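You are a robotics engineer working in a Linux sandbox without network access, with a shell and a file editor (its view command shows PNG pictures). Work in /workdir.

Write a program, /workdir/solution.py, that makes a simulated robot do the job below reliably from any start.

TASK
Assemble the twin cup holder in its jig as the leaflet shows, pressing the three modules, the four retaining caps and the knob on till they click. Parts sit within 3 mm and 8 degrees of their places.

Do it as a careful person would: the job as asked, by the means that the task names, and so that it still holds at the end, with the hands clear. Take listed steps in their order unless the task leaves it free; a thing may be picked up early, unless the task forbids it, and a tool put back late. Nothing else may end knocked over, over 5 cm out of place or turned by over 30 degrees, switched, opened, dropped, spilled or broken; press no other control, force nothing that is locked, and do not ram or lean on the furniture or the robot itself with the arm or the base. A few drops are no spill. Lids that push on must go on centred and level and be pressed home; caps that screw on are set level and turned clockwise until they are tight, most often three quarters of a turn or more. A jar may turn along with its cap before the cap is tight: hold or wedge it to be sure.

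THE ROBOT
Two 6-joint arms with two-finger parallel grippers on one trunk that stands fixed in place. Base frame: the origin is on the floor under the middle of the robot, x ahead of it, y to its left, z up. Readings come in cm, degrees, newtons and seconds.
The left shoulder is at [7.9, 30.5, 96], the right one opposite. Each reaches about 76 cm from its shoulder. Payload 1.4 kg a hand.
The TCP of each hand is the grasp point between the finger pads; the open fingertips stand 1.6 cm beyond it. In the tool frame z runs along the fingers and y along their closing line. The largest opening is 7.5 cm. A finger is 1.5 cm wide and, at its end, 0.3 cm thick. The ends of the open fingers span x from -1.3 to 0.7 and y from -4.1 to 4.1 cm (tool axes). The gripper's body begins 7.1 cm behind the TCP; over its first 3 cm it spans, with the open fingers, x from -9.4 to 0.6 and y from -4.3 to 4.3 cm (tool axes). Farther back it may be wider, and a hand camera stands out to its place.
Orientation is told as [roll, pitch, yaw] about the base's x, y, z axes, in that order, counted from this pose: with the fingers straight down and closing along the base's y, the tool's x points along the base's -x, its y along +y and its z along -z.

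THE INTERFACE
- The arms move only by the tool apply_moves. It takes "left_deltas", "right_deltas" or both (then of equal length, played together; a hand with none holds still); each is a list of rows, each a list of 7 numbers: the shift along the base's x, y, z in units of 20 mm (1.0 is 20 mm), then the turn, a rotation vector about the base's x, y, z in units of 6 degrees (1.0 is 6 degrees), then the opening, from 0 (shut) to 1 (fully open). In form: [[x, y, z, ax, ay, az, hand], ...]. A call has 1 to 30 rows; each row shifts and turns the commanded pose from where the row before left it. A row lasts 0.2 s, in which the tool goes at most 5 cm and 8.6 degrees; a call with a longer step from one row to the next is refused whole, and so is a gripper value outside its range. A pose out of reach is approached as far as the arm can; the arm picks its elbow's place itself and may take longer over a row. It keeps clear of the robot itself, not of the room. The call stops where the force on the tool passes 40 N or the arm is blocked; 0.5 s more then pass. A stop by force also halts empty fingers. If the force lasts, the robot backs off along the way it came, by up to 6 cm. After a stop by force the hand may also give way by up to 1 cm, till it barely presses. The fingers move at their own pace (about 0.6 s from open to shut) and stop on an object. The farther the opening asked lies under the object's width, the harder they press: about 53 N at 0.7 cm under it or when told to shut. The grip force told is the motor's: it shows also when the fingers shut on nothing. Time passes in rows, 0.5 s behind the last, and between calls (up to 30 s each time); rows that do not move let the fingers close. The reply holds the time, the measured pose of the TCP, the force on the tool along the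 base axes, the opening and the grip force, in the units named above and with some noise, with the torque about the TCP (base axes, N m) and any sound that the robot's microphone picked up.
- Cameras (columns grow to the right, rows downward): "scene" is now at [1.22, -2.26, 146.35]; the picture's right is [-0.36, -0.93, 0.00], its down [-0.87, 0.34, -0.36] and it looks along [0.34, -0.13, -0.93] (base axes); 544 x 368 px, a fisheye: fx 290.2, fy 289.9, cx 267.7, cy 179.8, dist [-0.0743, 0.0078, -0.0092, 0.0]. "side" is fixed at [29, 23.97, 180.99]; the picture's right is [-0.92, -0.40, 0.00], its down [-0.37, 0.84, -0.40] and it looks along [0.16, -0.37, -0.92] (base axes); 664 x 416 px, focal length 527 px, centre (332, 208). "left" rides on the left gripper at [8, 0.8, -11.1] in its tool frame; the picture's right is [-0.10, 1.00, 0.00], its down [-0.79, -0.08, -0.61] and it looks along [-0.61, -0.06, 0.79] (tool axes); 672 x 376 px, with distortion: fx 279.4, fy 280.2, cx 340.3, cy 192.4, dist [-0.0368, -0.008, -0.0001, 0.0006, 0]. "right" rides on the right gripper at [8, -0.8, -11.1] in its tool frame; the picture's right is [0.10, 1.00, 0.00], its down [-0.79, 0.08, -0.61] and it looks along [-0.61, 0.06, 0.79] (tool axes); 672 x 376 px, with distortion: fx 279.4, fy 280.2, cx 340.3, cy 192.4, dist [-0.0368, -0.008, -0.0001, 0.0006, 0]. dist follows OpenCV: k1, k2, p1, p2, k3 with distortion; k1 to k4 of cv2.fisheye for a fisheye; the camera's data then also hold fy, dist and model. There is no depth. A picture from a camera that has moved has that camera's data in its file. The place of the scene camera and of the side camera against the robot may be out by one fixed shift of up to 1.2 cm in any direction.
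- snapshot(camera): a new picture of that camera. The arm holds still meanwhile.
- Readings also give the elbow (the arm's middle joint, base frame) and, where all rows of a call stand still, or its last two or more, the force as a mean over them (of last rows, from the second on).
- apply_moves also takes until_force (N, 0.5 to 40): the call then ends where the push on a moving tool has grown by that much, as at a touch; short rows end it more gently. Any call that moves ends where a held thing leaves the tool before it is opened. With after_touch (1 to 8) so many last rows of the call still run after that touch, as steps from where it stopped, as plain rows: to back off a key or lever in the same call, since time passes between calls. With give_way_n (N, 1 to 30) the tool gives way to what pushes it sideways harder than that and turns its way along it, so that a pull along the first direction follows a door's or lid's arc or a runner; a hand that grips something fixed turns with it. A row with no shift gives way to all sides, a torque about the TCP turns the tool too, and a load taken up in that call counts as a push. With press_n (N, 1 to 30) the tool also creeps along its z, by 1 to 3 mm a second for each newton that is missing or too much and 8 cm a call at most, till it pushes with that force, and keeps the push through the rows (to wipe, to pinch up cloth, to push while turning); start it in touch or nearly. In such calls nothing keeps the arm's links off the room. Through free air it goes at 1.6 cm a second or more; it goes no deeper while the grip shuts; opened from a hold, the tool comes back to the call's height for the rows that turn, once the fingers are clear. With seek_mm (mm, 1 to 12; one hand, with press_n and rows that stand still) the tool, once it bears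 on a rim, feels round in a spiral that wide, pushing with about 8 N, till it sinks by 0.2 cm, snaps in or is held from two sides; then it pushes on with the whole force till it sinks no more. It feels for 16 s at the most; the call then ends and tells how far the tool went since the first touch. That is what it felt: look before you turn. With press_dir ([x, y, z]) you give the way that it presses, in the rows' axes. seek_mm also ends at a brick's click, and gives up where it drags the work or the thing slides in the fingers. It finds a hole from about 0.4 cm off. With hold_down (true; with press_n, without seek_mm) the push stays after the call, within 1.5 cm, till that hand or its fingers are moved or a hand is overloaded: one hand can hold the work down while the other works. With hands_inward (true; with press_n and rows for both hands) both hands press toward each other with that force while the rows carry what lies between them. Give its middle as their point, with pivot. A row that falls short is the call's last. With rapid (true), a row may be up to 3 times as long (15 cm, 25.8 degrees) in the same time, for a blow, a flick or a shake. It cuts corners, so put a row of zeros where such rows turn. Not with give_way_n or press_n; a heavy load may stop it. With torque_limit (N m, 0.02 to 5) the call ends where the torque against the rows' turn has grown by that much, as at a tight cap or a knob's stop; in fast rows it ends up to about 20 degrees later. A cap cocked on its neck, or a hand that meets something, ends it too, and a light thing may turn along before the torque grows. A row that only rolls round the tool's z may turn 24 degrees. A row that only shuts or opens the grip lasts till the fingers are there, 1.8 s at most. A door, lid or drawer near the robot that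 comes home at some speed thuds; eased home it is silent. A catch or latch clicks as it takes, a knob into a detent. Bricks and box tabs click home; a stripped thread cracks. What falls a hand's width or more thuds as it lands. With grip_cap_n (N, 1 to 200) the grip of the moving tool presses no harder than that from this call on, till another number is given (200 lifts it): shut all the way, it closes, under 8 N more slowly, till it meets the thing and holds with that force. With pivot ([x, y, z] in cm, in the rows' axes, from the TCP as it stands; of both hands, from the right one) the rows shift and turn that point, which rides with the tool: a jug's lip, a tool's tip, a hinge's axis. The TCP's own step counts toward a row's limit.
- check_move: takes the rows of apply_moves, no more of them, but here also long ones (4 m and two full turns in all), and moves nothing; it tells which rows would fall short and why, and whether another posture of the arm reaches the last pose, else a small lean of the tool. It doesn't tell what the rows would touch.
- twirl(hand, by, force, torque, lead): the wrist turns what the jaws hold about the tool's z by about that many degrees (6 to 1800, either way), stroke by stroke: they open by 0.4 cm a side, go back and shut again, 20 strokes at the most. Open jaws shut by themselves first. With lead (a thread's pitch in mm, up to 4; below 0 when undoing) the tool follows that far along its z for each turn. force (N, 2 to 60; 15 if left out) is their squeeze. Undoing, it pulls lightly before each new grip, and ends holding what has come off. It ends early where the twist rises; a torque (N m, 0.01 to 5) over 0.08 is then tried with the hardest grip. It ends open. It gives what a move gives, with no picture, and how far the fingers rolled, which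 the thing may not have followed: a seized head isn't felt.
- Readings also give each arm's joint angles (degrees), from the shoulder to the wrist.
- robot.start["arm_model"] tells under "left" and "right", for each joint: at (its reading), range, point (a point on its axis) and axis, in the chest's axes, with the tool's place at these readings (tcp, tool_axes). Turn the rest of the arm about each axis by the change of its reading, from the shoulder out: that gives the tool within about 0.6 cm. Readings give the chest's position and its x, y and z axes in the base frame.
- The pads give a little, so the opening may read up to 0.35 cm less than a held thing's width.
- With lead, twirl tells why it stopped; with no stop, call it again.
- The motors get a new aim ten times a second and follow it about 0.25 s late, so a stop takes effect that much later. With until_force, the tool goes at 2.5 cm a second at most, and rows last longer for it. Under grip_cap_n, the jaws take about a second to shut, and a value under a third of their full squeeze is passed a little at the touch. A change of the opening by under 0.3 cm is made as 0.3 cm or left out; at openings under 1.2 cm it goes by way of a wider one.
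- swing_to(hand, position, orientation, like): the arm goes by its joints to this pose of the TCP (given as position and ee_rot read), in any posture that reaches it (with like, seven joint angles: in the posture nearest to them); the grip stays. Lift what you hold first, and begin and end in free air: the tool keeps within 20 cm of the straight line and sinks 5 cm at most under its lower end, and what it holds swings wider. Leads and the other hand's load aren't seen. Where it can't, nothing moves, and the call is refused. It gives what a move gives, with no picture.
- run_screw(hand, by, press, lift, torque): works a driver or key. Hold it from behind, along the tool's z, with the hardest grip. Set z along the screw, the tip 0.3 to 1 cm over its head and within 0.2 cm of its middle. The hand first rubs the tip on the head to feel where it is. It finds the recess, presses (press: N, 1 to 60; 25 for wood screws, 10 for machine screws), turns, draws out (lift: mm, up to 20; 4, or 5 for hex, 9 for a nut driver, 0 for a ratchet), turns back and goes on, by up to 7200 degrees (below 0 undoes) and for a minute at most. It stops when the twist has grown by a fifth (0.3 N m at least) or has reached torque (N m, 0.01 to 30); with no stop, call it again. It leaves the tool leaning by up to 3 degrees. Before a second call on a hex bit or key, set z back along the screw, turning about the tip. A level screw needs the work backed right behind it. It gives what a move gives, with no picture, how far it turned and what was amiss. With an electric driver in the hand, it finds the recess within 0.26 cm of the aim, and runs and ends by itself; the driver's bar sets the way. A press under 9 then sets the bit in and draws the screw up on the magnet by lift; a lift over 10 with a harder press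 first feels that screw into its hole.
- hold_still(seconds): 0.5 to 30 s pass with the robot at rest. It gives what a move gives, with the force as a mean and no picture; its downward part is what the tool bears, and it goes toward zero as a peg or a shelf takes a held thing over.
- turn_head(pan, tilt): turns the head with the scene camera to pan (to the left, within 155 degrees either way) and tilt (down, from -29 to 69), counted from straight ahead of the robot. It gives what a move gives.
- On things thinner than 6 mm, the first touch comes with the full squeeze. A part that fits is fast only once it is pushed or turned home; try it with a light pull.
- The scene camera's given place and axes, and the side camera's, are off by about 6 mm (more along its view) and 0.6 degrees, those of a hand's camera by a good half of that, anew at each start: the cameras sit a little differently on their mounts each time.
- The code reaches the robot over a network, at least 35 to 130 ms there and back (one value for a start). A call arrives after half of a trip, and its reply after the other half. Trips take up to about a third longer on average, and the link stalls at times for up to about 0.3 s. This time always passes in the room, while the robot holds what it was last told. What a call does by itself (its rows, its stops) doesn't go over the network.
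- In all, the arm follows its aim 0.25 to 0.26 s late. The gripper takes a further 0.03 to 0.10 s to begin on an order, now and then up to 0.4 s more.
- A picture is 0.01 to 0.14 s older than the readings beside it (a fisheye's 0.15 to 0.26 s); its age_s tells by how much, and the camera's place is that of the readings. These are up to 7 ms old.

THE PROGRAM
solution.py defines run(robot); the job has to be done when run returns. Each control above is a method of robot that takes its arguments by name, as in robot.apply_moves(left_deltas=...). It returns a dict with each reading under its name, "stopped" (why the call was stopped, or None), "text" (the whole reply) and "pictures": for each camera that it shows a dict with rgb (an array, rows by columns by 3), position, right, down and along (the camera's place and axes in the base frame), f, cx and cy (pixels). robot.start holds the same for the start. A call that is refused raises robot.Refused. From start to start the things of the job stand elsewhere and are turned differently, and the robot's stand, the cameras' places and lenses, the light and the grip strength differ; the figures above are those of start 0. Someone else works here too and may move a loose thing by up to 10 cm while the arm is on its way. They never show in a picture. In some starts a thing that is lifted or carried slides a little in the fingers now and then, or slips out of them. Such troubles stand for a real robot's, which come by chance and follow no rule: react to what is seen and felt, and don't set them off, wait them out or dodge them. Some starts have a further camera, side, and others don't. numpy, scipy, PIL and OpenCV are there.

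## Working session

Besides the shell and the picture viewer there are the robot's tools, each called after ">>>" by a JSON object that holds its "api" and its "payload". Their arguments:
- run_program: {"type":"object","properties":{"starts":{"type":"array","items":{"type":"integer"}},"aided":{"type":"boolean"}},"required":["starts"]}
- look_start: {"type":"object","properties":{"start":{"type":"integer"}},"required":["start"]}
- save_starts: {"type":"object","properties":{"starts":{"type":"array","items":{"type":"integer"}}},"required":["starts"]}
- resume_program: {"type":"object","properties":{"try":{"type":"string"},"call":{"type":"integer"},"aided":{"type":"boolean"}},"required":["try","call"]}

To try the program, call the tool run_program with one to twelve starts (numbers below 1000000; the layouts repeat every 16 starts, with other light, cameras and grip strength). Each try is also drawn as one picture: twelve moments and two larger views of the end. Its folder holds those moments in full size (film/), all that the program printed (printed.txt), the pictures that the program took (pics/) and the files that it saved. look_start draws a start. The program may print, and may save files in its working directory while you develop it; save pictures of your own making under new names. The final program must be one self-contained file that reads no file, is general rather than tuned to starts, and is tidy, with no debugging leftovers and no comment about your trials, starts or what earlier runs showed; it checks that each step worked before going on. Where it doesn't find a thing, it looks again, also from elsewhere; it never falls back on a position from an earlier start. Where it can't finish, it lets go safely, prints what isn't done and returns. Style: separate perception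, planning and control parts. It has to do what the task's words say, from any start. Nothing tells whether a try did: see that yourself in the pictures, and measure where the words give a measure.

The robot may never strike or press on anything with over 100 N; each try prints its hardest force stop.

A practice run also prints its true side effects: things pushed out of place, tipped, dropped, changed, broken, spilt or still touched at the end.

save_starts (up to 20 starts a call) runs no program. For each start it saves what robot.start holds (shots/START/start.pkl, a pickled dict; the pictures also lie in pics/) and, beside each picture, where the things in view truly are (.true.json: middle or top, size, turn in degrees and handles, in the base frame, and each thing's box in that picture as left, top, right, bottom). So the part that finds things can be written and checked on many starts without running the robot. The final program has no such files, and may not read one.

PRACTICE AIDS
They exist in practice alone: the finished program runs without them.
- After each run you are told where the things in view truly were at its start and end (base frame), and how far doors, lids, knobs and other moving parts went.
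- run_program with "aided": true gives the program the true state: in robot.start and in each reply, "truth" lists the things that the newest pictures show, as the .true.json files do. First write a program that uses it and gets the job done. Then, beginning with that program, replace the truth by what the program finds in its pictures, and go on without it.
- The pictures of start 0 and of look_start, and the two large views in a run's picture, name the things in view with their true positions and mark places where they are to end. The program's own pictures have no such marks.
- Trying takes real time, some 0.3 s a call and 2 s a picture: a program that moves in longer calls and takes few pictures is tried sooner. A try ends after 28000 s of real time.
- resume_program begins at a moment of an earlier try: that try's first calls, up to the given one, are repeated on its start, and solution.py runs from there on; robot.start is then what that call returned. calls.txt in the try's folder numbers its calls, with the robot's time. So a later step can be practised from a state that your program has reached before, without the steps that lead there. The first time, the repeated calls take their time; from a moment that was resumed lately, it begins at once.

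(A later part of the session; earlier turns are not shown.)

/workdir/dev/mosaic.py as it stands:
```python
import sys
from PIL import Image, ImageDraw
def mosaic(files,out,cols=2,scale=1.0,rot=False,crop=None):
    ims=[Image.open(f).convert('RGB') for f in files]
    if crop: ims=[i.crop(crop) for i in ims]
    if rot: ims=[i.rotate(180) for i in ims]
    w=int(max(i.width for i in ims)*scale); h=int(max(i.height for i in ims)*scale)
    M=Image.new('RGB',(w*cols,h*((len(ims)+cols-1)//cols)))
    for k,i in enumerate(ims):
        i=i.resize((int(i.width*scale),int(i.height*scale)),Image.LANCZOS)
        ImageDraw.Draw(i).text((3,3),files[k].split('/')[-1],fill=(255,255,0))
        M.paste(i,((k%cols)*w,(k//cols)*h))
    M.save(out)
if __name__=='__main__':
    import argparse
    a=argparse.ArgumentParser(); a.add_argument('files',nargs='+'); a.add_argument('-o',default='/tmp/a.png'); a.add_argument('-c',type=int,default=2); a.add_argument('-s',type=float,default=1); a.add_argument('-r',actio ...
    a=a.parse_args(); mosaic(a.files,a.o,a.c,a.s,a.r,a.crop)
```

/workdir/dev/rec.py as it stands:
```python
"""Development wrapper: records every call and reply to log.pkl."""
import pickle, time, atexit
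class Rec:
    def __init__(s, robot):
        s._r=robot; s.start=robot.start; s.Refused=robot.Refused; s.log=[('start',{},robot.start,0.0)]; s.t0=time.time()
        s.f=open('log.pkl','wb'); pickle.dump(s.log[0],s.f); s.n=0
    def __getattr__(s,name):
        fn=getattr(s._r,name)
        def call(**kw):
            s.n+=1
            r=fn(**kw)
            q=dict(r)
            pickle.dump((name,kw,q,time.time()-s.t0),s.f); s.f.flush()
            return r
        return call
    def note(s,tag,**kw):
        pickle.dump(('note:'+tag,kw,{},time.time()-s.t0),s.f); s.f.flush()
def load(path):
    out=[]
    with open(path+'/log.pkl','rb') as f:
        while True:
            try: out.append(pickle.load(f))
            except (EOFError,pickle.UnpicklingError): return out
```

View /tmp/a.png

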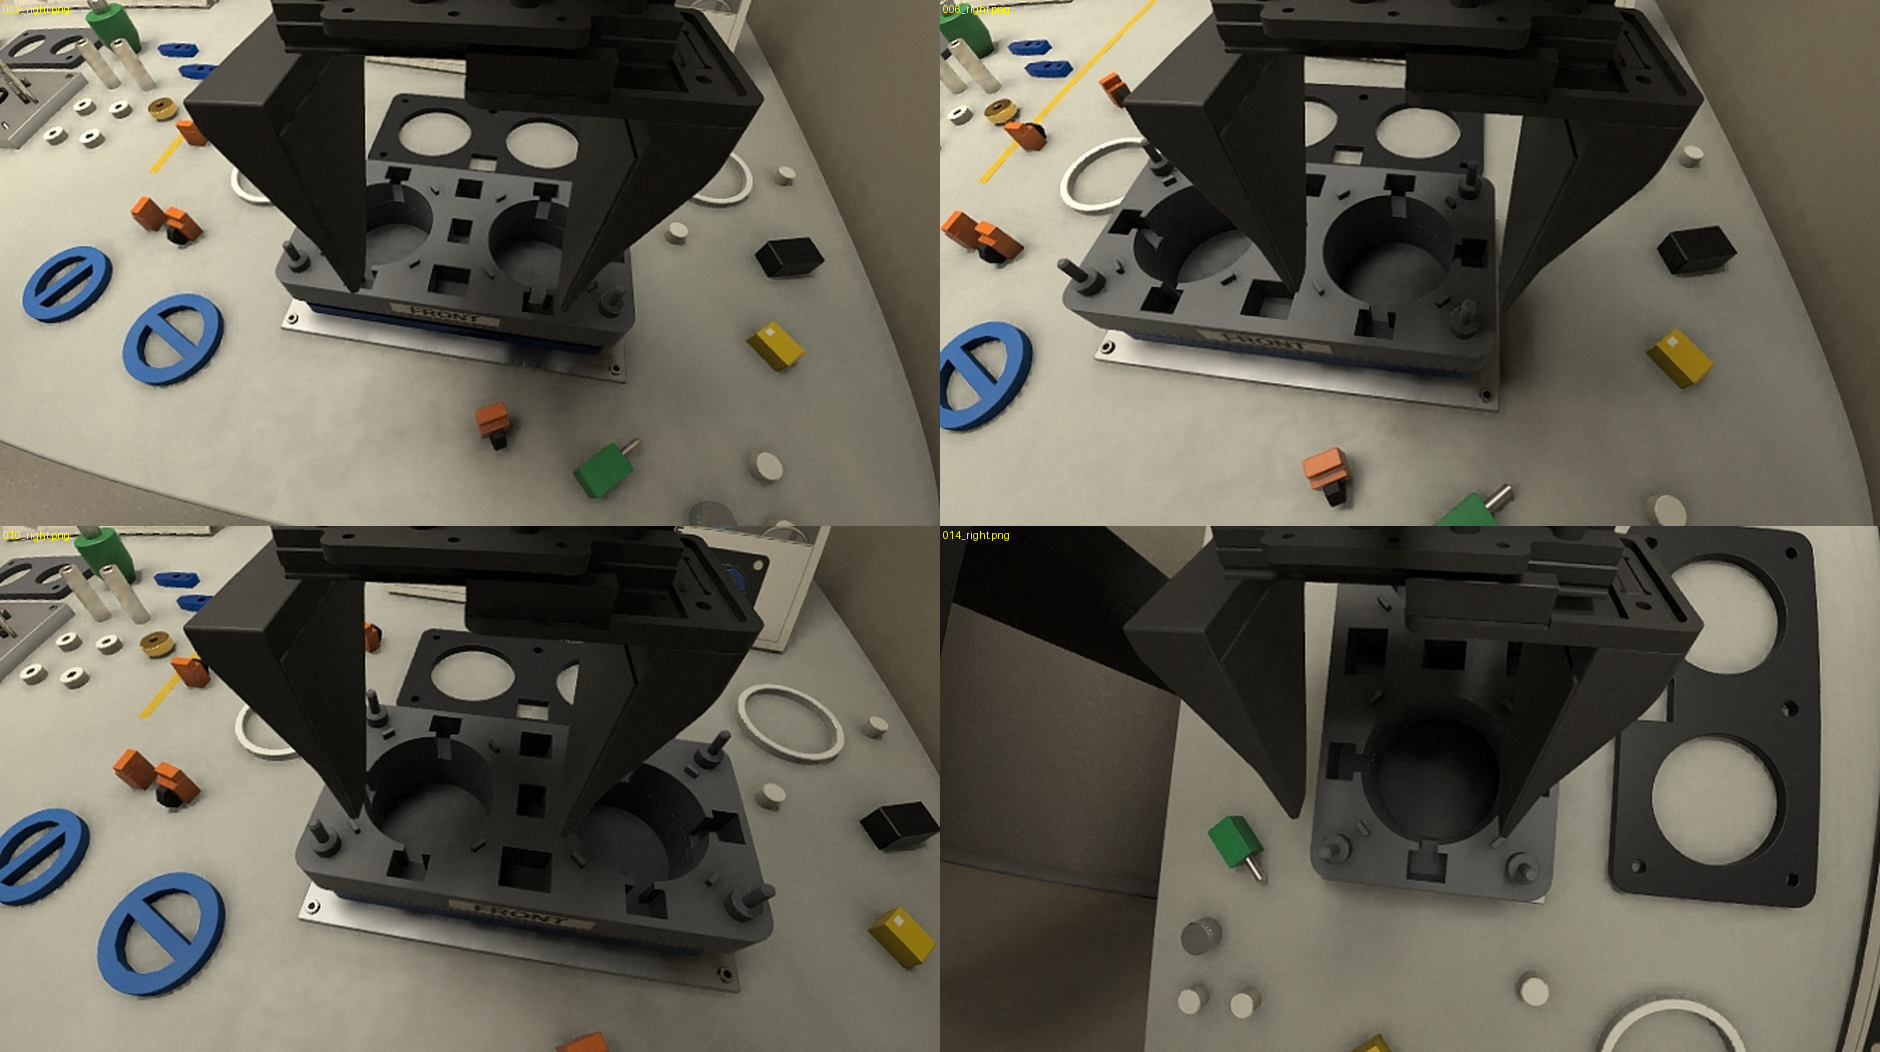

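View /tmp/b.png

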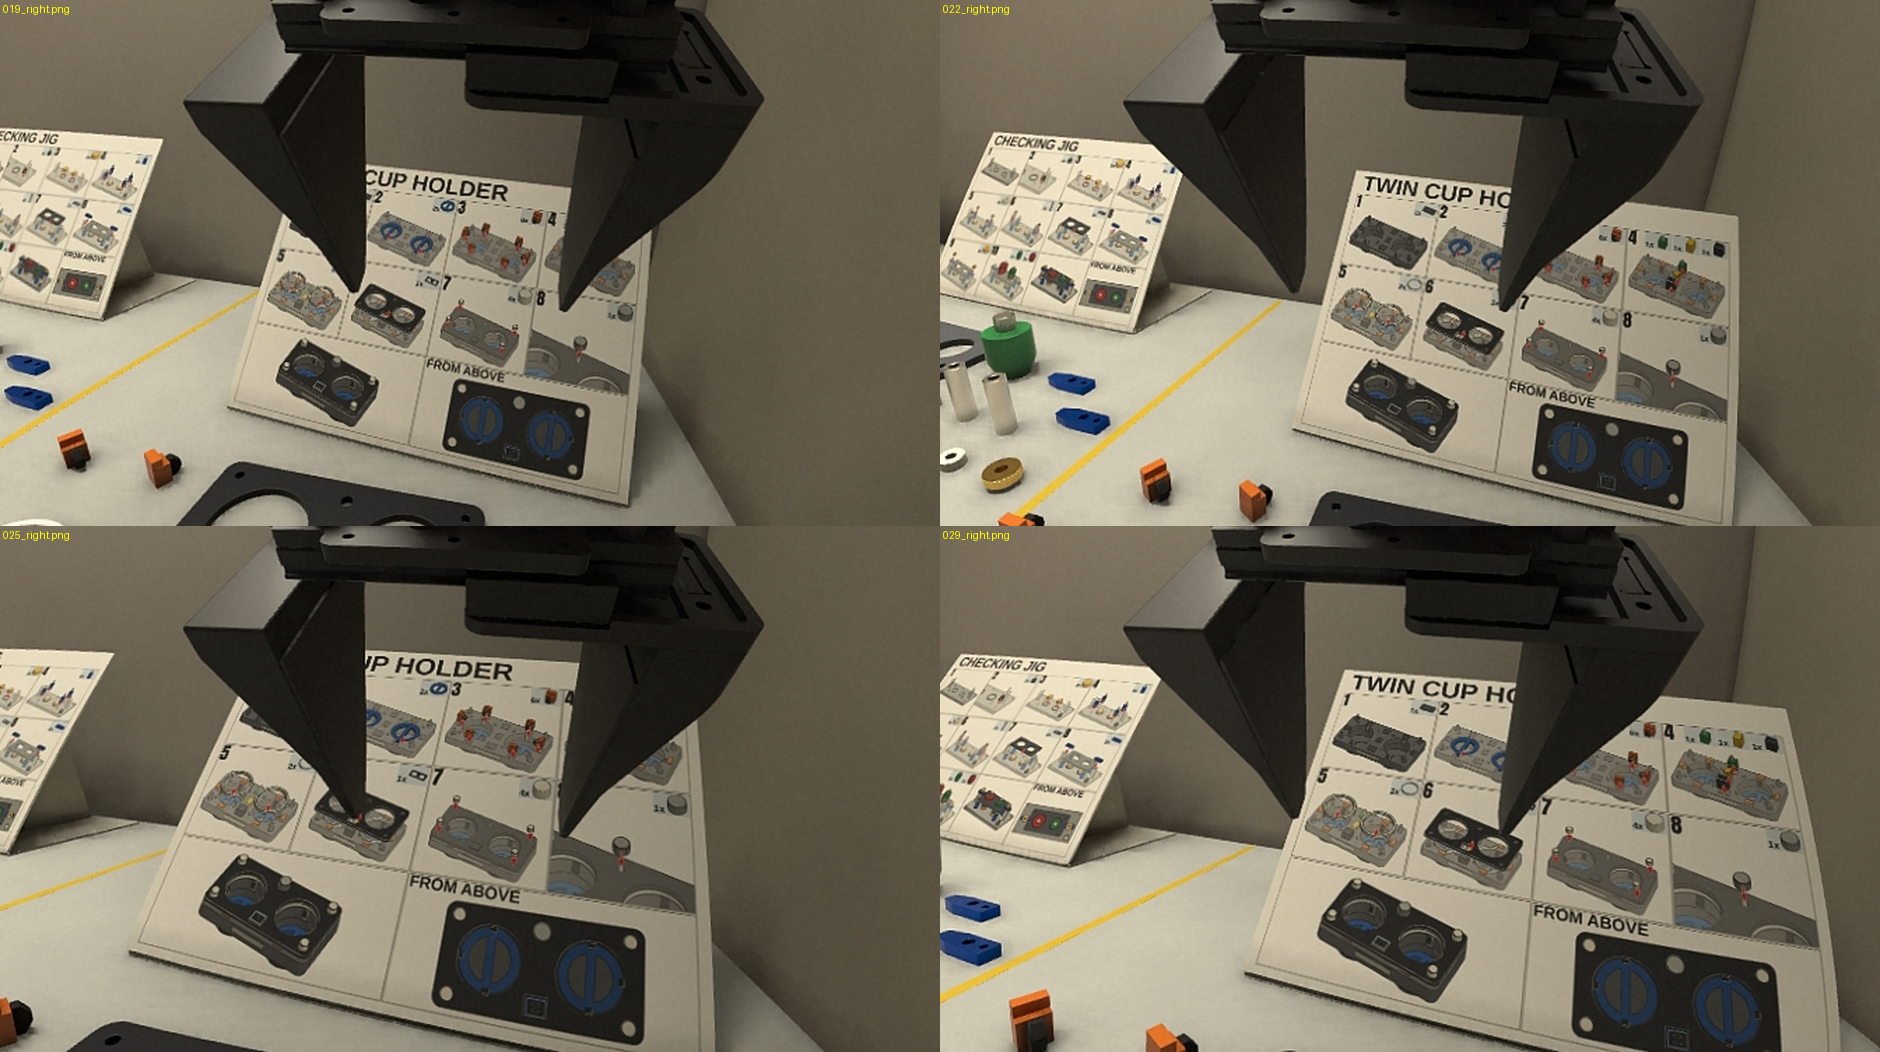

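```bash
cd /workdir; python3 dev/mosaic.py runs/003_start0/pics/039_scene.png runs/003_start0/film/10* runs/003_start0/film/05* runs/003_start0/film/07* -s 1.3 -o /tmp/a.png; python3 -c "
from PIL import Image; import glob
print([Image.open(f).size for f in glob.glob('runs/003_start0/film/*')], Image.open('runs/003_start0/film.png').size)"
```

```text
[(640, 400), (640, 400), (640, 400), (640, 400), (640, 400), (640, 400), (640, 400), (640, 400), (640, 400), (640, 400), (640, 400), (640, 400)] (1280, 1000)
```

View /workdir/runs/003_start0/film.png

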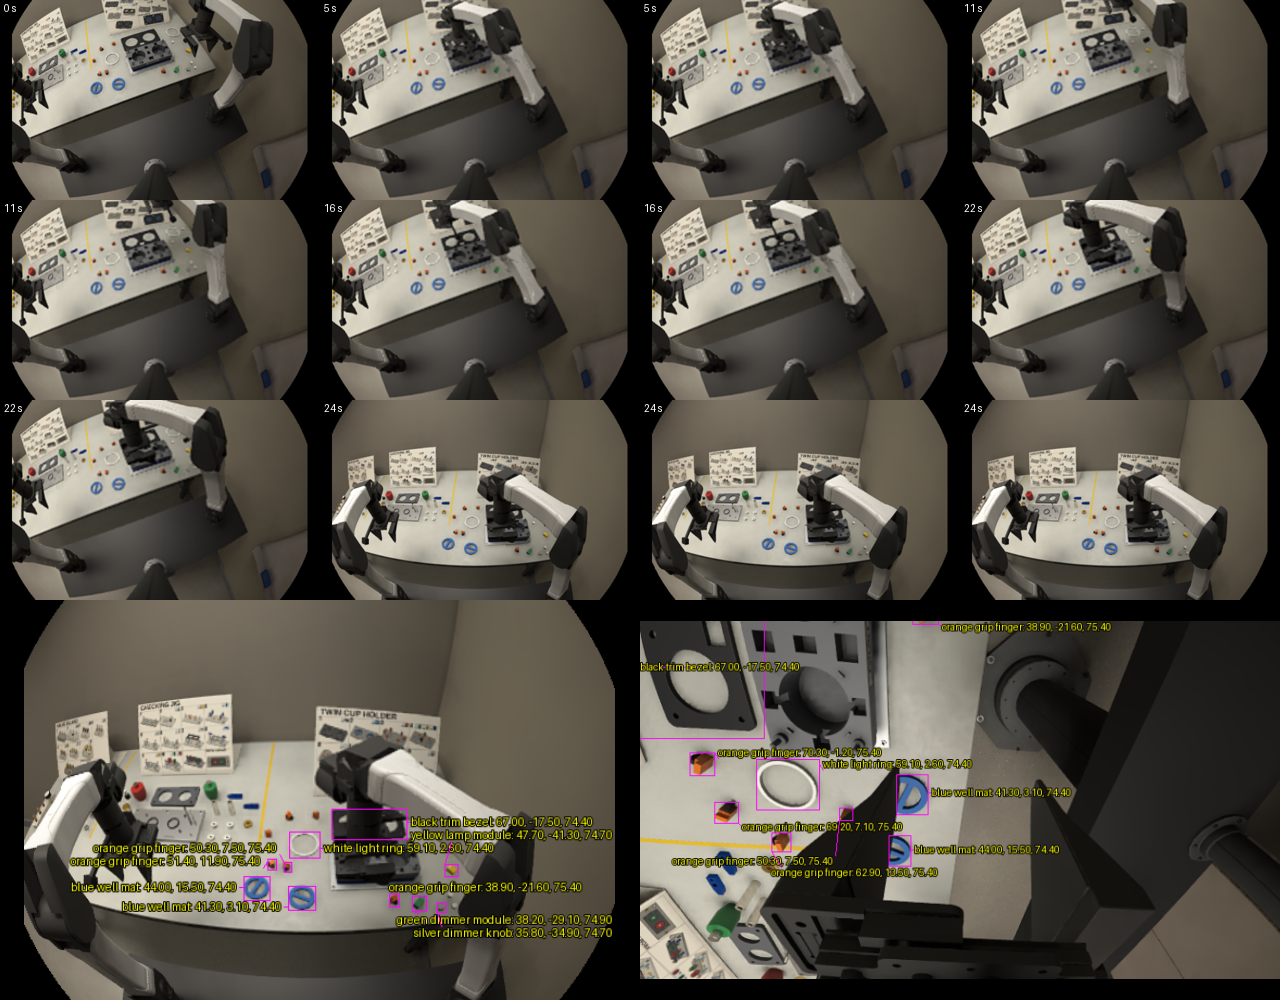

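```bash
cd /workdir; cat > dev/kin0.py <<'E'
import numpy as np
from scipy.spatial.transform import Rotation as Rot
R0=np.diag([-1.,1.,-1.])
D=np.pi/180
def rpy2R(r): return Rot.from_euler('xyz',r,degrees=True).as_matrix()@R0
def R2rpy(R): return Rot.from_matrix(R@R0).as_euler('xyz',degrees=True)
def T(R=np.eye(3),p=(0,0,0)):
    M=np.eye(4); M[:3,:3]=R; M[:3,3]=p; return M
def rx(a): c,s=np.cos(a),np.sin(a); return np.array([[1,0,0],[0,c,-s],[0,s,c]])
def ry(a): c,s=np.cos(a),np.sin(a); return np.array([[c,0,s],[0,1,0],[-s,0,c]])
def rz(a): c,s=np.cos(a),np.sin(a); return np.array([[c,-s,0],[s,c,0],[0,0,1]])
# canonical joints (deg): az, shoulder, elbow, wrist pitch, wrist side, roll
L0,L1,L2,L3,L4,OFF,EO=2.0,26.4,25.22,7.07,16.9,4.4,13.76
SG={'left':1,'right':-1}
def canon(h,q):
    s=SG[h]; return np.array([-s*q[0],q[1],q[3],q[4],s*(q[5]-90),s*q[6]])
def uncanon(h,c):
    s=SG[h]; return [-s*c[0],c[1],0,c[2],c[3],90+s*c[4],s*c[5]]
def fk(h,c,P=None):
    l0,l1,l2,l3,l4,off,eo=P if P is not None else (L0,L1,L2,L3,L4,OFF,EO)
    a,s,e,w,v,r=np.asarray(c)*D
    A=rz(a); p=np.array([6,30*SG[h],96.])+A@[l0,0,0]
    p=p+A@ry(s)@[0,0,l1]; p=p+A@ry(s+e-eo*D)@[0,0,l2]
    B=A@ry(s+e+w-np.pi); p=p+B@[0,0,-l3]
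    C=B@rx(v)@rz(r); p=p+C@[-off,0,-l4]
    return T(C@R0,p)
def ik(h,M):
    C=M[:3,:3]@R0; W=M[:3,3]-C@[-OFF,0,-L4]-[6,30*SG[h],96.]
    a=np.arctan2(W[1],W[0]); A=rz(a); E=A.T@C
    v=np.arcsin(-E[1,2]); b=np.arctan2(E[0,2],E[2,2]); r=np.arctan2(E[1,0],E[1,1])
    x=np.hypot(W[0],W[1])-L0+L3*np.sin(b); z=W[2]+L3*np.cos(b)
    cb=(x*x+z*z-L1*L1-L2*L2)/(2*L1*L2)
    if abs(cb)>1: return None
    k=np.arccos(cb); s=np.arctan2(x,z)-np.arctan2(L2*np.sin(k),L1+L2*np.cos(k)); e=k+EO*D
    return np.array([a,s,e,b+np.pi-s-e,v,r])/D
LO=np.array([-148,-88,2,-88,-88,-118]); HI=np.array([148,118,175,88,88,118])
def pose(r,h): return T(rpy2R(r[h+'_ee_rot']),r[h+'_position'])
def campose(p): return T(np.array([p['right'],p['down'],p['along']]).T,p['position'])
E
python3 - <<'E'
import sys; sys.path.insert(0,'dev')
from kin0 import *; import rec, pickle
np.set_printoptions(precision=2,suppress=True,linewidth=160)
from scipy.optimize import least_squares
L=rec.load('runs/003_start0')
R=[x[2] for x in L if 'right_position' in x[2]]+[pickle.load(open(f'shots/{s}/start.pkl','rb')) for s in range(16)]
def res(P):
    o=[]
    for r in R:
        for h in ('left','right'):
            M=fk(h,canon(h,r[h+'_joint angles']),P); N=pose(r,h)
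            o+=list(M[:3,3]-N[:3,3])+list(Rot.from_matrix(M[:3,:3]@N[:3,:3].T).as_rotvec()/D*0.3)
    return np.array(o)
x0=np.array([L0,L1,L2,L3,L4,OFF,EO]); print(res(x0).reshape(-1,6).std(0))
s=least_squares(res,x0); print(s.x.round(3), s.fun.reshape(-1,6).std(0), s.fun.reshape(-1,6).mean(0))
for r in R[:22:2]: print(ik('right',pose(r,'right'))-canon('right',r['right_joint angles']))
for s in range(6):
    d=R[-16+s]
    for h in ('left','right'): 
        M=np.linalg.inv(pose(d,h))@campose(d['pictures'][h]); print(h,M[:3,3],Rot.from_matrix(M[:3,:3]).as_euler('zyx',degrees=True))
E
```

```text
[0.03 0.03 0.03 0.01 0.02 0.02]
[ 2.   26.4  25.22  7.4  16.64  4.39 13.79] [0.02 0.02 0.02 0.01 0.02 0.02] [ 0.  0. -0.  0. -0. -0.]
[-0.02 -0.06  0.31 -0.18 -0.04  0.02]
[ 0.05  0.05  0.03 -0.05 -0.03 -0.05]
[ 0.02  0.02  0.14 -0.17  0.03 -0.02]
[ 0.03 -0.07  0.27 -0.24  0.04  0.07]
[ 0.17  0.01  0.13 -0.12  0.1  -0.18]
[ 0.06  0.08 -0.02 -0.16  0.03 -0.01]
[ 0.02  0.09 -0.03 -0.08 -0.07 -0.04]
[ 0.06  0.17 -0.3   0.2  -0.08 -0.06]
[ 0.09  0.18 -0.18 -0.09 -0.09 -0.07]
[-0.02  0.07  0.1  -0.1   0.04  0.01]
[-0.03  0.05  0.04 -0.11  0.05  0.02]
left [  8.05   0.83 -11.14] [ 96.99 -37.65   4.31]
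right [  7.94  -0.83 -11.11] [ 82.92 -37.57  -4.31]
left [  8.07   0.72 -11.15] [ 96.97 -37.63   4.24]
right [  8.06  -0.71 -11.06] [ 82.79 -37.54  -4.44]
left [  8.     0.75 -11.1 ] [ 97.06 -37.45   4.34]
right [  8.12  -0.76 -11.08] [ 82.99 -37.51  -4.24]
left [  8.     0.82 -11.18] [ 96.96 -37.51   4.21]
right [  8.09  -0.87 -11.07] [ 82.88 -37.54  -4.41]
left [  8.07   0.77 -11.15] [ 97.14 -37.53   4.38]
right [  8.02  -0.75 -11.08] [ 83.01 -37.59  -4.28]
left [  8.03   0.78 -11.17] [ 97.13 -37.5    4.44]
right [  8.16  -0.77 -11.09] [ 83.08 -37.5   -4.18]
```

```bash
cd /workdir; sed -i 's/^L0,L1,L2,L3,L4,OFF,EO=.*/L0,L1,L2,L3,L4,OFF,EO=2.0,26.4,25.22,7.4,16.64,4.39,13.79/' dev/kin0.py; cat > solution.py <<'E'
import sys; sys.path.insert(0,'/workdir/dev')
import os, time, pickle, numpy as np
from rec import Rec
from kin0 import *
np.set_printoptions(precision=2,suppress=True,linewidth=200,floatmode='fixed')
def run(robot):
    robot=Rec(robot); out=open('out.txt','w')
    h='right'
    cmd=[None]
    def rep(tag,r):
        M=pose(r,h); q=ik(h,M); qc=ik(h,cmd[0])
        print(f"{tag:14s} t{r['t']:6.1f} dp",M[:3,3]-cmd[0][:3,3],'dq',q-qc,'F',np.array(r.get(h+'_mean force',r[h+'_wrist_force'])),r['stopped'],file=out,flush=True)
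    def sw(p,o):
        r=robot.swing_to(hand=h,position=p,orientation=o); cmd[0]=T(rpy2R(o),p); rep('swing',r)
    def mv(rows,tag,**kw):
        R=[]
        for d in rows:
            d=np.array(list(d)+[0]*(6-len(d)),float)
            cmd[0]=T(Rot.from_rotvec(d[3:]*D).as_matrix()@cmd[0][:3,:3],cmd[0][:3,3]+d[:3])
            R.append(list(d[:3]/2)+list(d[3:]/6)+[1])
        r=robot.apply_moves(**{h+'_deltas':R},**kw); rep(tag,r)
    sw([48,-19,90],[0,-15,0])
    rep('hold',robot.hold_still(seconds=0.5)); rep('hold',robot.hold_still(seconds=2))
    for i in range(2): mv([[0,0,0]],'still')
    for ax in range(3):
        for sg,n in ((1,5),(-1,7)):
            for i in range(n):
                d=np.zeros(3); d[ax]=0.15*sg; mv([d],f'ax{ax} {sg}')
    mv([[0,0,0]]*5,'still5')
    mv([[-1,0,0]]*4,'x-4'); mv([[0,0,0]],'still'); 
    mv([[1,0,0]]*4,'x+4'); mv([[0,0,0]],'still')
    mv([[0,1,0]]*4+[[0,0,0]]*3,'y+4 s3'); mv([[0,-1,0]]*4+[[0,0,0]]*8,'y-4 s8')
    mv([[0,0,1]]*4,'z+4'); mv([[0,0,-1]]*4,'z-4'); mv([[0,0,0]],'still')
    mv([[0,0,0,0,0,6]]*4,'yaw+'); mv([[0,0,0,0,0,-6]]*4,'yaw-'); mv([[0,0,0]],'still')
    mv([[0,0,0,0,-5,0]]*4,'pitch-'); mv([[0,0,0,0,5,0]]*4,'pitch+'); mv([[0,0,0]],'still')
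    mv([[0,0,0,5,0,0]]*4,'roll+'); mv([[0,0,0,-5,0,0]]*4,'roll-'); mv([[0,0,0]],'still')
    # leaflet close-ups
    for p,o in [([72,-8,96],[0,-50,0]),([74,-20,96],[0,-50,0]),([74,-30,96],[0,-50,0]),([72,-25,86],[0,-40,0]),([68,-12,85],[0,-40,0])]:
        try:
            sw(p,o); robot.hold_still(seconds=0.5); robot.snapshot(camera=h)
        except robot.Refused as e: print('refused',p)
    sw([33,-12,102],[0,-30,0]); sw([35,0,104],[0,-30,20])
    h='left'
    for p,o in [([38,24,100],[0,-35,-70]),([38,22,92],[0,-35,-70])]:
        try:
            sw(p,o); robot.hold_still(seconds=0.5); robot.snapshot(camera=h)
        except robot.Refused as e: print('refused',p)
    robot.snapshot(camera='side')
E
```

```text
(no output)
```

>>> {"api": "run_program", "payload": {"starts": [0]}}

```text
start 0: the program ran to its end; ended at 66 s after 74 calls; force stops 0; side effects: none; picture: runs/004_start0/film.png
truly, at the start (base frame, cm): blue well mat middle [41.3, 3.1, 74.4], turned 157.0 degrees; white light ring middle [59.1, 2.6, 74.4], turned 18.0 degrees; blue well mat middle [44.0, 15.5, 74.4], turned 63.0 degrees; white light ring middle [65.6, -39.3, 74.4], turned 86.0 degrees; orange grip finger middle [38.9, -21.6, 75.4], turned 28.0 degrees; orange grip finger middle [69.2, 7.1, 75.4], turned 62.0 degrees; orange grip finger middle [51.4, 11.9, 75.4], turned -92.0 degrees; orange grip finger middle [70.3, -1.2, 75.4], turned 152.0 degrees; orange grip finger middle [50.3, 7.5, 75.4], turned -14.0 degrees; orange grip finger middle [62.9, 13.5, 75.4], turned 179.0 degrees; black trim bezel middle [67.0, -17.5, 74.4], turned -90.0 degrees; black charger module middle [55.8, -44.2, 75.0], turned 15.0 degrees; yellow lamp module middle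 [47.7, -41.3, 74.7], turned -141.0 degrees; green dimmer module middle [38.2, -29.1, 74.9], turned -49.0 degrees; silver dimmer knob middle [35.8, -34.9, 74.7], turned -1.0 degrees; white retaining cap middle [35.6, -39.1, 74.6], turned 57.0 degrees
truly, at the end (base frame, cm): blue well mat middle [41.3, 3.1, 74.4], turned 157.0 degrees; white light ring middle [59.1, 2.6, 74.4], turned 18.0 degrees; blue well mat middle [44.0, 15.5, 74.4], turned 63.0 degrees; white light ring middle [65.6, -39.3, 74.4], turned 86.0 degrees; orange grip finger middle [38.9, -21.6, 75.4], turned 28.0 degrees; orange grip finger middle [69.2, 7.1, 75.4], turned 62.0 degrees; orange grip finger middle [51.4, 11.9, 75.4], turned -92.0 degrees; orange grip finger middle [70.3, -1.2, 75.4], turned 152.0 degrees; orange grip finger middle [50.3, 7.5, 75.4], turned -14.0 degrees; orange grip finger middle [62.9, 13.5, 75.4], turned 179.0 degrees; black trim bezel middle [67.0, -17.5, 74.4], turned -90.0 degrees; black charger module middle [55.8, -44.2, 75.0], turned 15.0 degrees; yellow lamp module middle [47.7, -41.3, 74.7], turned -141.0 degrees; green dimmer module middle [38.2, -29.1, 74.9], turned -49.0 degrees; white retaining cap middle [66.1, -47.0, 74.6], turned 142.0 degrees; white retaining cap middle [39.3, -38.7, 74.6], turned 108.0 degrees
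refused [72, -8, 96]
refused [74, -20, 96]
refused [74, -30, 96]
refused [72, -25, 86]
refused [68, -12, 85]
```

```bash
cd /workdir; R=$(ls -d runs/* | tail -1); cat $R/out.txt | sed 's/ None$//; s/  */ /g'; ls $R/pics/*.png
```

```text
swing t 1.1 dp [-1.35 0.24 -0.32] dq [ 0.51 -0.34 1.15 1.58 1.24 2.19] F [-4.80 -1.10 -1.90]
hold t 2.2 dp [-0.90 0.24 -0.12] dq [ 0.47 -0.43 0.86 0.98 0.53 0.62] F [-3.82 -0.73 -0.86]
hold t 4.8 dp [-0.86 0.23 -0.10] dq [ 0.45 -0.35 0.69 1.07 0.54 0.65] F [-3.73 -0.67 -1.07]
still t 5.5 dp [-0.85 0.23 -0.09] dq [ 0.45 -0.43 0.80 0.95 0.52 0.65] F [-3.60 -0.51 -0.84]
still t 6.3 dp [-0.83 0.23 -0.10] dq [ 0.44 -0.38 0.74 0.95 0.52 0.65] F [-3.49 -0.67 -1.11]
ax0 1 t 7.0 dp [-0.79 0.25 0.09] dq [ 0.45 -0.75 0.92 0.74 0.49 0.57] F [-4.40 -0.30 -1.20]
ax0 1 t 7.8 dp [-0.67 0.32 0.34] dq [ 0.47 -1.05 0.86 0.57 0.57 0.58] F [-5.20 -1.20 -0.10]
ax0 1 t 8.6 dp [-0.54 0.31 0.58] dq [ 0.44 -1.45 0.99 0.24 0.51 0.56] F [-5.30 -1.70 -0.60]
ax0 1 t 9.3 dp [-0.47 0.39 0.59] dq [ 0.53 -1.44 0.97 0.05 0.44 0.48] F [-5.90 -1.20 -0.90]
ax0 1 t 10.1 dp [-0.31 0.37 0.57] dq [ 0.43 -1.30 0.82 -0.15 0.49 0.49] F [-5.90 -1.70 -1.00]
ax0 -1 t 10.9 dp [-0.15 0.36 0.58] dq [ 0.37 -0.93 0.20 0.09 0.48 0.46] F [-4.30 -1.40 -0.70]
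ax0 -1 t 11.7 dp [0.01 0.36 0.59] dq [ 0.31 -0.56 -0.41 0.33 0.49 0.51] F [-1.70 -0.30 -0.50]
ax0 -1 t 12.4 dp [0.17 0.37 0.60] dq [ 0.27 -0.18 -1.03 0.58 0.50 0.55] F [ 0.30 -0.10 0.50]
ax0 -1 t 13.2 dp [0.19 0.35 0.50] dq [ 0.26 0.10 -1.27 0.75 0.45 0.55] F [2.00 0.20 1.40]
ax0 -1 t 14.0 dp [-0.07 0.24 0.09] dq [ 0.20 0.48 -1.00 1.02 0.51 0.65] F [3.40 0.30 1.50]
ax0 -1 t 14.8 dp [-0.04 0.21 -0.02] dq [ 0.13 0.76 -1.20 1.13 0.58 0.70] F [4.20 0.80 0.90]
ax0 -1 t 15.6 dp [-0.23 0.15 -0.46] dq [ 0.13 1.17 -0.88 1.12 0.55 0.66] F [4.50 1.90 1.70]
ax1 1 t 16.3 dp [-0.19 0.10 -0.48] dq [ 0.07 1.04 -0.63 0.80 0.52 0.73] F [2.80 0.80 0.30]
ax1 1 t 17.1 dp [-0.23 0.03 -0.45] dq [-0.01 0.90 -0.46 0.78 0.52 0.71] F [ 2.90 -0.10 -0.20]
ax1 1 t 17.9 dp [-0.23 -0.08 -0.47] dq [-0.15 0.83 -0.32 0.69 0.53 0.75] F [1.60 0.50 0.30]
ax1 1 t 18.6 dp [-0.24 -0.20 -0.47] dq [-0.30 0.74 -0.16 0.64 0.52 0.70] F [ 1.10 0.00 -0.40]
ax1 1 t 19.4 dp [-0.24 -0.33 -0.48] dq [-0.47 0.65 -0.01 0.56 0.54 0.77] F [-0.90 -0.70 -1.00]
ax1 -1 t 20.1 dp [-0.23 -0.20 -0.47] dq [-0.31 0.76 -0.21 0.67 0.48 0.51] F [-0.50 0.50 -1.00]
ax1 -1 t 20.9 dp [-0.21 -0.09 -0.46] dq [-0.18 0.88 -0.41 0.76 0.44 0.38] F [ 1.00 -0.60 -0.80]
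ax1 -1 t 21.7 dp [-0.21 0.05 -0.45] dq [ 0.00 0.96 -0.57 0.85 0.40 0.21] F [ 0.70 -0.20 -0.50]
ax1 -1 t 22.4 dp [-0.19 0.10 -0.42] dq [ 0.06 1.03 -0.75 0.97 0.36 0.06] F [3.00 1.70 0.30]
ax1 -1 t 23.2 dp [-0.16 0.18 -0.44] dq [ 0.15 1.16 -0.90 1.01 0.31 -0.13] F [ 2.70 1.20 -0.60]
ax1 -1 t 24.0 dp [-0.15 0.29 -0.44] dq [ 0.29 1.25 -1.04 1.07 0.27 -0.27] F [3.90 1.60 0.20]
ax1 -1 t 24.8 dp [-0.14 0.43 -0.45] dq [ 0.47 1.36 -1.20 1.12 0.23 -0.44] F [3.10 1.20 0.70]
ax2 1 t 25.5 dp [-0.14 0.42 -0.60] dq [ 0.46 1.41 -0.93 0.81 0.23 -0.43] F [ 3.70 1.70 -0.10]
ax2 1 t 26.3 dp [-0.15 0.41 -0.73] dq [ 0.45 1.42 -0.65 0.51 0.23 -0.42] F [1.70 0.50 0.00]
ax2 1 t 27.1 dp [-0.15 0.40 -0.87] dq [ 0.43 1.46 -0.39 0.22 0.24 -0.40] F [ 2.60 0.70 -0.60]
ax2 1 t 27.8 dp [-0.15 0.39 -1.01] dq [ 0.42 1.50 -0.13 -0.09 0.24 -0.39] F [ 1.30 0.70 -0.20]
ax2 1 t 28.6 dp [-0.15 0.39 -1.15] dq [ 0.43 1.45 0.28 -0.54 0.21 -0.40] F [ 2.10 1.70 -0.50]
ax2 -1 t 29.4 dp [-0.14 0.38 -0.99] dq [ 0.42 1.41 -0.03 -0.19 0.22 -0.38] F [ 1.00 1.00 -0.60]
ax2 -1 t 30.1 dp [-0.13 0.38 -0.84] dq [ 0.41 1.39 -0.34 0.14 0.19 -0.47] F [ 2.80 0.70 -0.20]
ax2 -1 t 30.9 dp [-0.13 0.37 -0.70] dq [ 0.40 1.34 -0.58 0.43 0.20 -0.46] F [ 3.10 1.50 -0.90]
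ax2 -1 t 31.7 dp [-0.13 0.36 -0.55] dq [ 0.39 1.28 -0.83 0.74 0.20 -0.45] F [3.40 0.70 0.00]
ax2 -1 t 32.4 dp [-0.13 0.36 -0.41] dq [ 0.39 1.23 -1.08 1.04 0.20 -0.45] F [ 4.40 1.70 -0.50]
ax2 -1 t 33.2 dp [-0.18 0.34 -0.32] dq [ 0.38 1.07 -1.03 1.15 0.20 -0.44] F [4.70 1.70 1.00]
ax2 -1 t 34.0 dp [-0.30 0.31 -0.46] dq [ 0.36 1.03 -0.65 1.01 0.26 -0.43] F [3.50 1.50 0.10]
still5 t 35.5 dp [-0.28 0.31 -0.46] dq [ 0.35 1.07 -0.72 1.03 0.26 -0.43] F [3.23 1.36 0.46]
x-4 t 36.9 dp [-0.34 -0.25 -0.94] dq [-0.38 1.90 -0.70 1.25 0.54 0.61] F [4.70 1.00 0.40]
still t 37.6 dp [-0.15 -0.17 -0.91] dq [-0.33 1.86 -0.69 0.77 0.50 0.58] F [4.71 0.82 0.54]
x+4 t 39.0 dp [-0.07 0.54 0.43] dq [ 0.57 -1.19 0.98 -0.99 0.23 -0.57] F [-5.50 -0.70 -0.70]
still t 39.8 dp [-0.18 0.50 0.41] dq [ 0.56 -1.15 0.93 -0.67 0.21 -0.58] F [-5.57 -0.88 -1.70]
y+4 s3 t 41.7 dp [-0.07 -0.08 0.57] dq [-0.22 -1.42 1.05 -0.66 0.54 0.59] F [-4.76 -2.19 -0.95]
y-4 s8 t 44.7 dp [-0.26 0.15 -0.65] dq [ 0.44 1.30 -0.66 0.96 -0.58 -0.72] F [4.23 1.83 0.40]
z+4 t 46.1 dp [-0.10 0.18 -1.85] dq [ 0.41 1.84 1.22 -1.37 -0.55 -0.70] F [-0.60 0.50 -2.10]
z-4 t 47.4 dp [-0.29 0.11 -0.37] dq [ 0.38 1.19 -1.14 1.64 -0.54 -0.67] F [3.50 1.80 0.20]
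still t 48.2 dp [-0.06 0.17 -0.36] dq [ 0.41 1.15 -1.06 1.00 -0.60 -0.66] F [4.14 1.75 0.59]
yaw+ t 49.5 dp [-0.17 0.06 -0.55] dq [ 0.36 1.16 -0.65 0.75 -1.15 -2.15] F [ 3.70 2.00 -0.90]
yaw- t 50.9 dp [-0.30 0.29 -0.80] dq [ 0.35 1.13 -0.02 0.13 0.85 2.11] F [ 1.50 0.30 -1.10]
still t 51.7 dp [-0.28 0.30 -0.79] dq [0.32 1.07 0.05 0.07 0.61 0.78] F [ 1.82 0.84 -0.63]
pitch- t 53.0 dp [-0.93 -0.30 -1.17] dq [-0.41 1.50 -0.69 2.98 1.07 0.44] F [ 4.00 1.30 -0.90]
pitch+ t 54.4 dp [0.80 0.26 0.53] dq [ 0.46 -1.31 1.17 -3.04 -0.91 0.46] F [-4.60 -2.00 0.10]
still t 55.2 dp [-0.08 0.13 0.43] dq [ 0.46 -1.32 1.17 -0.95 -0.56 0.50] F [-5.13 -0.94 -0.83]
roll+ t 56.5 dp [-0.21 -0.37 -0.86] dq [ 0.20 1.39 -0.73 1.24 -1.95 -0.63] F [4.70 1.90 0.10]
roll- t 57.9 dp [0.13 0.25 0.54] dq [-0.37 -1.26 0.88 -1.20 1.89 0.84] F [-5.60 -1.40 -1.20]
still t 58.7 dp [ 0.01 -0.19 0.51] dq [-0.35 -1.25 0.87 -0.65 0.42 0.60] F [-5.28 -2.31 -1.15]
swing t 60.1 dp [0.33 0.65 1.32] dq [-0.16 -1.18 -1.09 -1.20 1.75 1.90] F [-0.10 -1.90 1.00]
swing t 61.2 dp [0.27 0.13 0.24] dq [-0.06 -0.96 1.24 -1.84 -0.58 -1.35] F [-3.50 -2.90 -2.70]
swing t 62.2 dp [-0.54 0.78 -0.29] dq [ 0.17 0.89 -1.06 1.91 2.87 4.50] F [3.10 0.80 2.00]
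swing t 64.3 dp [-0.88 0.29 0.37] dq [ 0.42 -0.45 -0.76 3.58 -0.19 -1.32] F [0.30 0.40 1.70]
runs/004_start0/pics/000_left.png
runs/004_start0/pics/000_right.png
runs/004_start0/pics/000_scene.png
runs/004_start0/pics/000_side.png
runs/004_start0/pics/081_left.png
runs/004_start0/pics/084_left.png
runs/004_start0/pics/085_side.png
```

```bash
cd /workdir; python3 - <<'E'
from PIL import Image
a=Image.open('runs/004_start0/pics/081_left.png').rotate(180); b=Image.open('runs/004_start0/pics/084_left.png').rotate(180); c=Image.open('runs/004_start0/pics/085_side.png')
M=Image.new('RGB',(1344,800)); M.paste(a,(0,0)); M.paste(b,(672,0)); M.paste(c,(0,380))
M.paste(Image.open('shots/1/pics/000_side.png').crop((100,0,340,150)).resize((672,420),Image.LANCZOS),(672,380))
M=M.point(lambda v:int(255*(v/255)**0.6)); M.save('/tmp/a.png')
E
```

```text
(no output)
```

View /tmp/a.png

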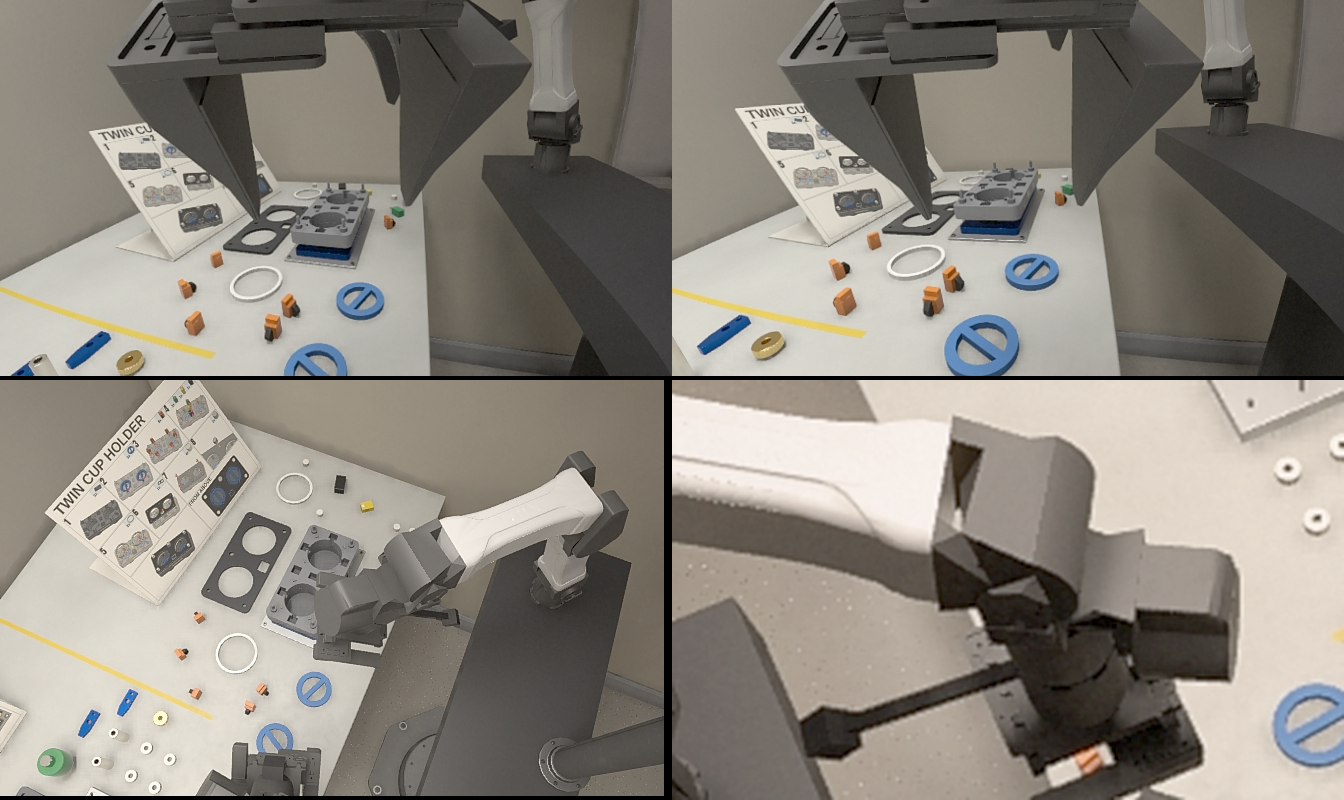

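```bash
cd /workdir; cat >> dev/kin0.py <<'E'
def jac(h,c):
    M=fk(h,c); J=np.zeros((6,6))
    for j in range(6):
        d=np.array(c,float); d[j]+=1e-3; N=fk(h,d)
        J[:3,j]=(N[:3,3]-M[:3,3])/100/(1e-3*D); J[3:,j]=Rot.from_matrix(N[:3,:3]@M[:3,:3].T).as_rotvec()/(1e-3*D)
    return J
E
python3 - <<'E'
import sys; sys.path.insert(0,'dev')
from kin0 import *; import rec
np.set_printoptions(precision=3,suppress=True,linewidth=160)
L=rec.load('runs/004_start0'); h='right'; cmd=None; X=[];Y=[];C=[]
for n,kw,r,t in L[1:66]:
    if n=='swing_to': cmd=T(rpy2R(kw['orientation']),kw['position']); continue
    if n=='apply_moves':
        for d in kw['right_deltas']: cmd=T(Rot.from_rotvec(np.array(d[3:6])*6*D).as_matrix()@cmd[:3,:3],cmd[:3,3]+2*np.array(d[:3]))
        if np.abs(np.array(kw['right_deltas'])[:,:6]).max()>0.1: continue
    q=canon(h,r[h+'_joint angles']); tau=jac(h,q).T@np.r_[r[h+'_wrist_force'],r[h+'_ft_torque']]
    X.append((q-ik(h,cmd))*D); Y.append(tau); C.append(np.r_[ik(h,pose(r,h))-q])
X=np.array(X);Y=np.array(Y)
for j in range(6):
    p=np.polyfit(X[:,j],Y[:,j],1); print(j,p,np.std(Y[:,j]-np.polyval(p,X[:,j])))
print(np.std(C,0),np.mean(C,0))
L=rec.load('runs/003_start0')
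for i,(n,kw,r,t) in enumerate(L):
    if n=='snapshot' and kw['camera']=='right':
        M=np.linalg.inv(pose(L[i-1][2],h))@campose(r['pictures'][h]); print(M[:3,3],Rot.from_matrix(M[:3,:3]).as_euler('zyx',degrees=True), round(t-L[i-1][3],2))
print(r.keys(), L[3][2].keys(), L[3][2]['text'])
E
```

```text
Traceback (most recent call last):
  File "<stdin>", line 11, in <module>
TypeError: unsupported operand type(s) for -: 'float' and 'NoneType'
```

```bash
cd /workdir; cat > /tmp/t.py <<'E'
import sys; sys.path.insert(0,'dev')
from kin0 import *; import rec
np.set_printoptions(precision=3,suppress=True,linewidth=160)
L=rec.load('runs/004_start0'); h='right'; cmd=None; X=[];Y=[];C=[]
for n,kw,r,t in L[1:64]:
    if n=='swing_to': cmd=T(rpy2R(kw['orientation']),kw['position']); continue
    if n=='apply_moves':
        for d in kw['right_deltas']: cmd=T(Rot.from_rotvec(np.array(d[3:6])*6*D).as_matrix()@cmd[:3,:3],cmd[:3,3]+2*np.array(d[:3]))
        if np.abs(np.array(kw['right_deltas'])[:,:6]).max()>0.1: continue
    q=canon(h,r[h+'_joint angles']); tau=jac(h,q).T@np.r_[r[h+'_wrist_force'],r[h+'_ft_torque']]
    X.append((q-ik(h,cmd))*D); Y.append(tau); C.append(np.r_[ik(h,pose(r,h))-q])
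X=np.array(X);Y=np.array(Y)
for j in range(6):
    p=np.polyfit(X[:,j],Y[:,j],1); print(j,p,np.std(Y[:,j]-np.polyval(p,X[:,j])))
print(np.std(C,0),np.mean(C,0))
L=rec.load('runs/003_start0')
for i,(n,kw,r,t) in enumerate(L):
    if n=='snapshot' and kw['camera']=='right':
        M=np.linalg.inv(pose(L[i-1][2],h))@campose(r['pictures'][h]); print(M[:3,3],Rot.from_matrix(M[:3,:3]).as_euler('zyx',degrees=True), round(t-L[i-1][3],2))
print(r.keys(), r['text'])
E
python3 /tmp/t.py
```

```text
0 [12.946  0.042] 0.17743590339840126
1 [-18.102   0.204] 0.35608253835848447
2 [80.982  0.278] 0.4694816372123497
3 [-42.796   0.319] 0.7797598077204194
4 [-5.274  0.091] 0.07314017676263511
5 [ 5.681 -0.02 ] 0.03970385988976877
[0.033 0.047 0.08  0.062 0.041 0.038] [ 0.006 -0.025  0.047 -0.027 -0.007  0.005]
[  7.956  -0.838 -11.047] [ 82.822 -37.648  -4.394] 1.25
[  7.933  -0.822 -11.077] [ 82.824 -37.598  -4.329] 0.95
[  7.948  -0.794 -11.099] [ 82.929 -37.587  -4.259] 0.9
[  8.072  -0.9   -11.078] [ 82.934 -37.48   -4.23 ] 1.14
[  7.979  -0.803 -11.039] [ 82.914 -37.586  -4.301] 1.66
[  7.978  -0.833 -11.04 ] [ 82.854 -37.567  -4.357] 1.23
[  8.004  -0.825 -11.007] [ 82.862 -37.67   -4.419] 1.12
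[  7.956  -0.821 -11.023] [ 82.901 -37.587  -4.358] 1.13
dict_keys(['stopped', 'text', 'taken', 'truth', 'pictures']) taken
```

```bash
cd /workdir; cat > /tmp/t.py <<'E'
import sys; sys.path.insert(0,'dev')
from kin0 import *; import rec
from scipy.optimize import least_squares
np.set_printoptions(precision=3,suppress=True,linewidth=160)
L=rec.load('runs/004_start0'); h='right'; cmd=None; X=[];Y=[];J=[]
for n,kw,r,t in L[1:64]:
    if n=='swing_to': cmd=T(rpy2R(kw['orientation']),kw['position']); continue
    if n=='apply_moves':
        for d in kw['right_deltas']: cmd=T(Rot.from_rotvec(np.array(d[3:6])*6*D).as_matrix()@cmd[:3,:3],cmd[:3,3]+2*np.array(d[:3]))
        if np.abs(np.array(kw['right_deltas'])[:,:6]).max()>0.1: continue
    q=canon(h,r[h+'_joint angles']); J.append(jac(h,q))
    X.append((q-ik(h,cmd))*D); Y.append(np.r_[r[h+'_wrist_force'],r[h+'_ft_torque']])
X=np.array(X);Y=np.array(Y)
print(Y.std(0)); print(Y[::6])
A=np.c_[X,np.ones(len(X))]; B=np.linalg.lstsq(A,Y,rcond=None)[0]; print(B*D,(A@B-Y).std(0))
def res(p):
    kp=p[:6]; o=[]
    for x,y,j in zip(X,Y,J):
        tau=kp*x+p[8:14]; W=np.diag([p[6]**2]*3+[p[7]**2]*3)
        o.append((np.linalg.solve(j@j.T+W,j@tau)-y)/np.r_[[.4]*3,[.03]*3])
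    return np.ravel(o)
s=least_squares(res,np.r_[80,80,80,10,10,10,0.01,0.5,np.zeros(6)]); print(s.x,s.fun.reshape(-1,6).std(0))
E
python3 /tmp/t.py
```

```text
[3.48  1.067 0.766 0.019 0.033 0.031]
[[-3.2  -0.8  -1.4   0.03  0.06  0.08]
 [-5.3  -1.7  -0.6   0.02  0.02  0.03]
 [ 2.    0.2   1.4   0.02  0.01  0.04]
 [ 1.6   0.5   0.3   0.02  0.02  0.06]
 [ 3.    1.7   0.3   0.01  0.04  0.01]
 [ 2.6   0.7  -0.6   0.01  0.02 -0.03]
 [ 3.4   0.7   0.    0.03  0.   -0.02]
 [-5.1  -0.4  -0.4   0.05 -0.05 -0.04]]
[[ 1.304  0.635  0.72  -0.007  0.023  0.01 ]
 [ 2.366  0.76  -0.13  -0.006  0.009  0.014]
 [-2.299 -0.39  -1.074  0.005  0.01   0.017]
 [-0.182 -0.044 -0.155 -0.002  0.055  0.001]
 [-0.283 -0.536 -0.408  0.052  0.015  0.031]
 [ 0.872  0.046  0.462 -0.031  0.007  0.045]
 [-0.027 -0.002 -0.008  0.    -0.    -0.   ]] [0.663 0.459 0.491 0.016 0.015 0.017]
[ 17.624  25.722 103.794   3.3     5.047  12.124   0.      3.391  -0.08    0.032   0.049   0.182   0.355   0.202] [3.269 1.579 2.483 0.641 1.206 0.875]
```

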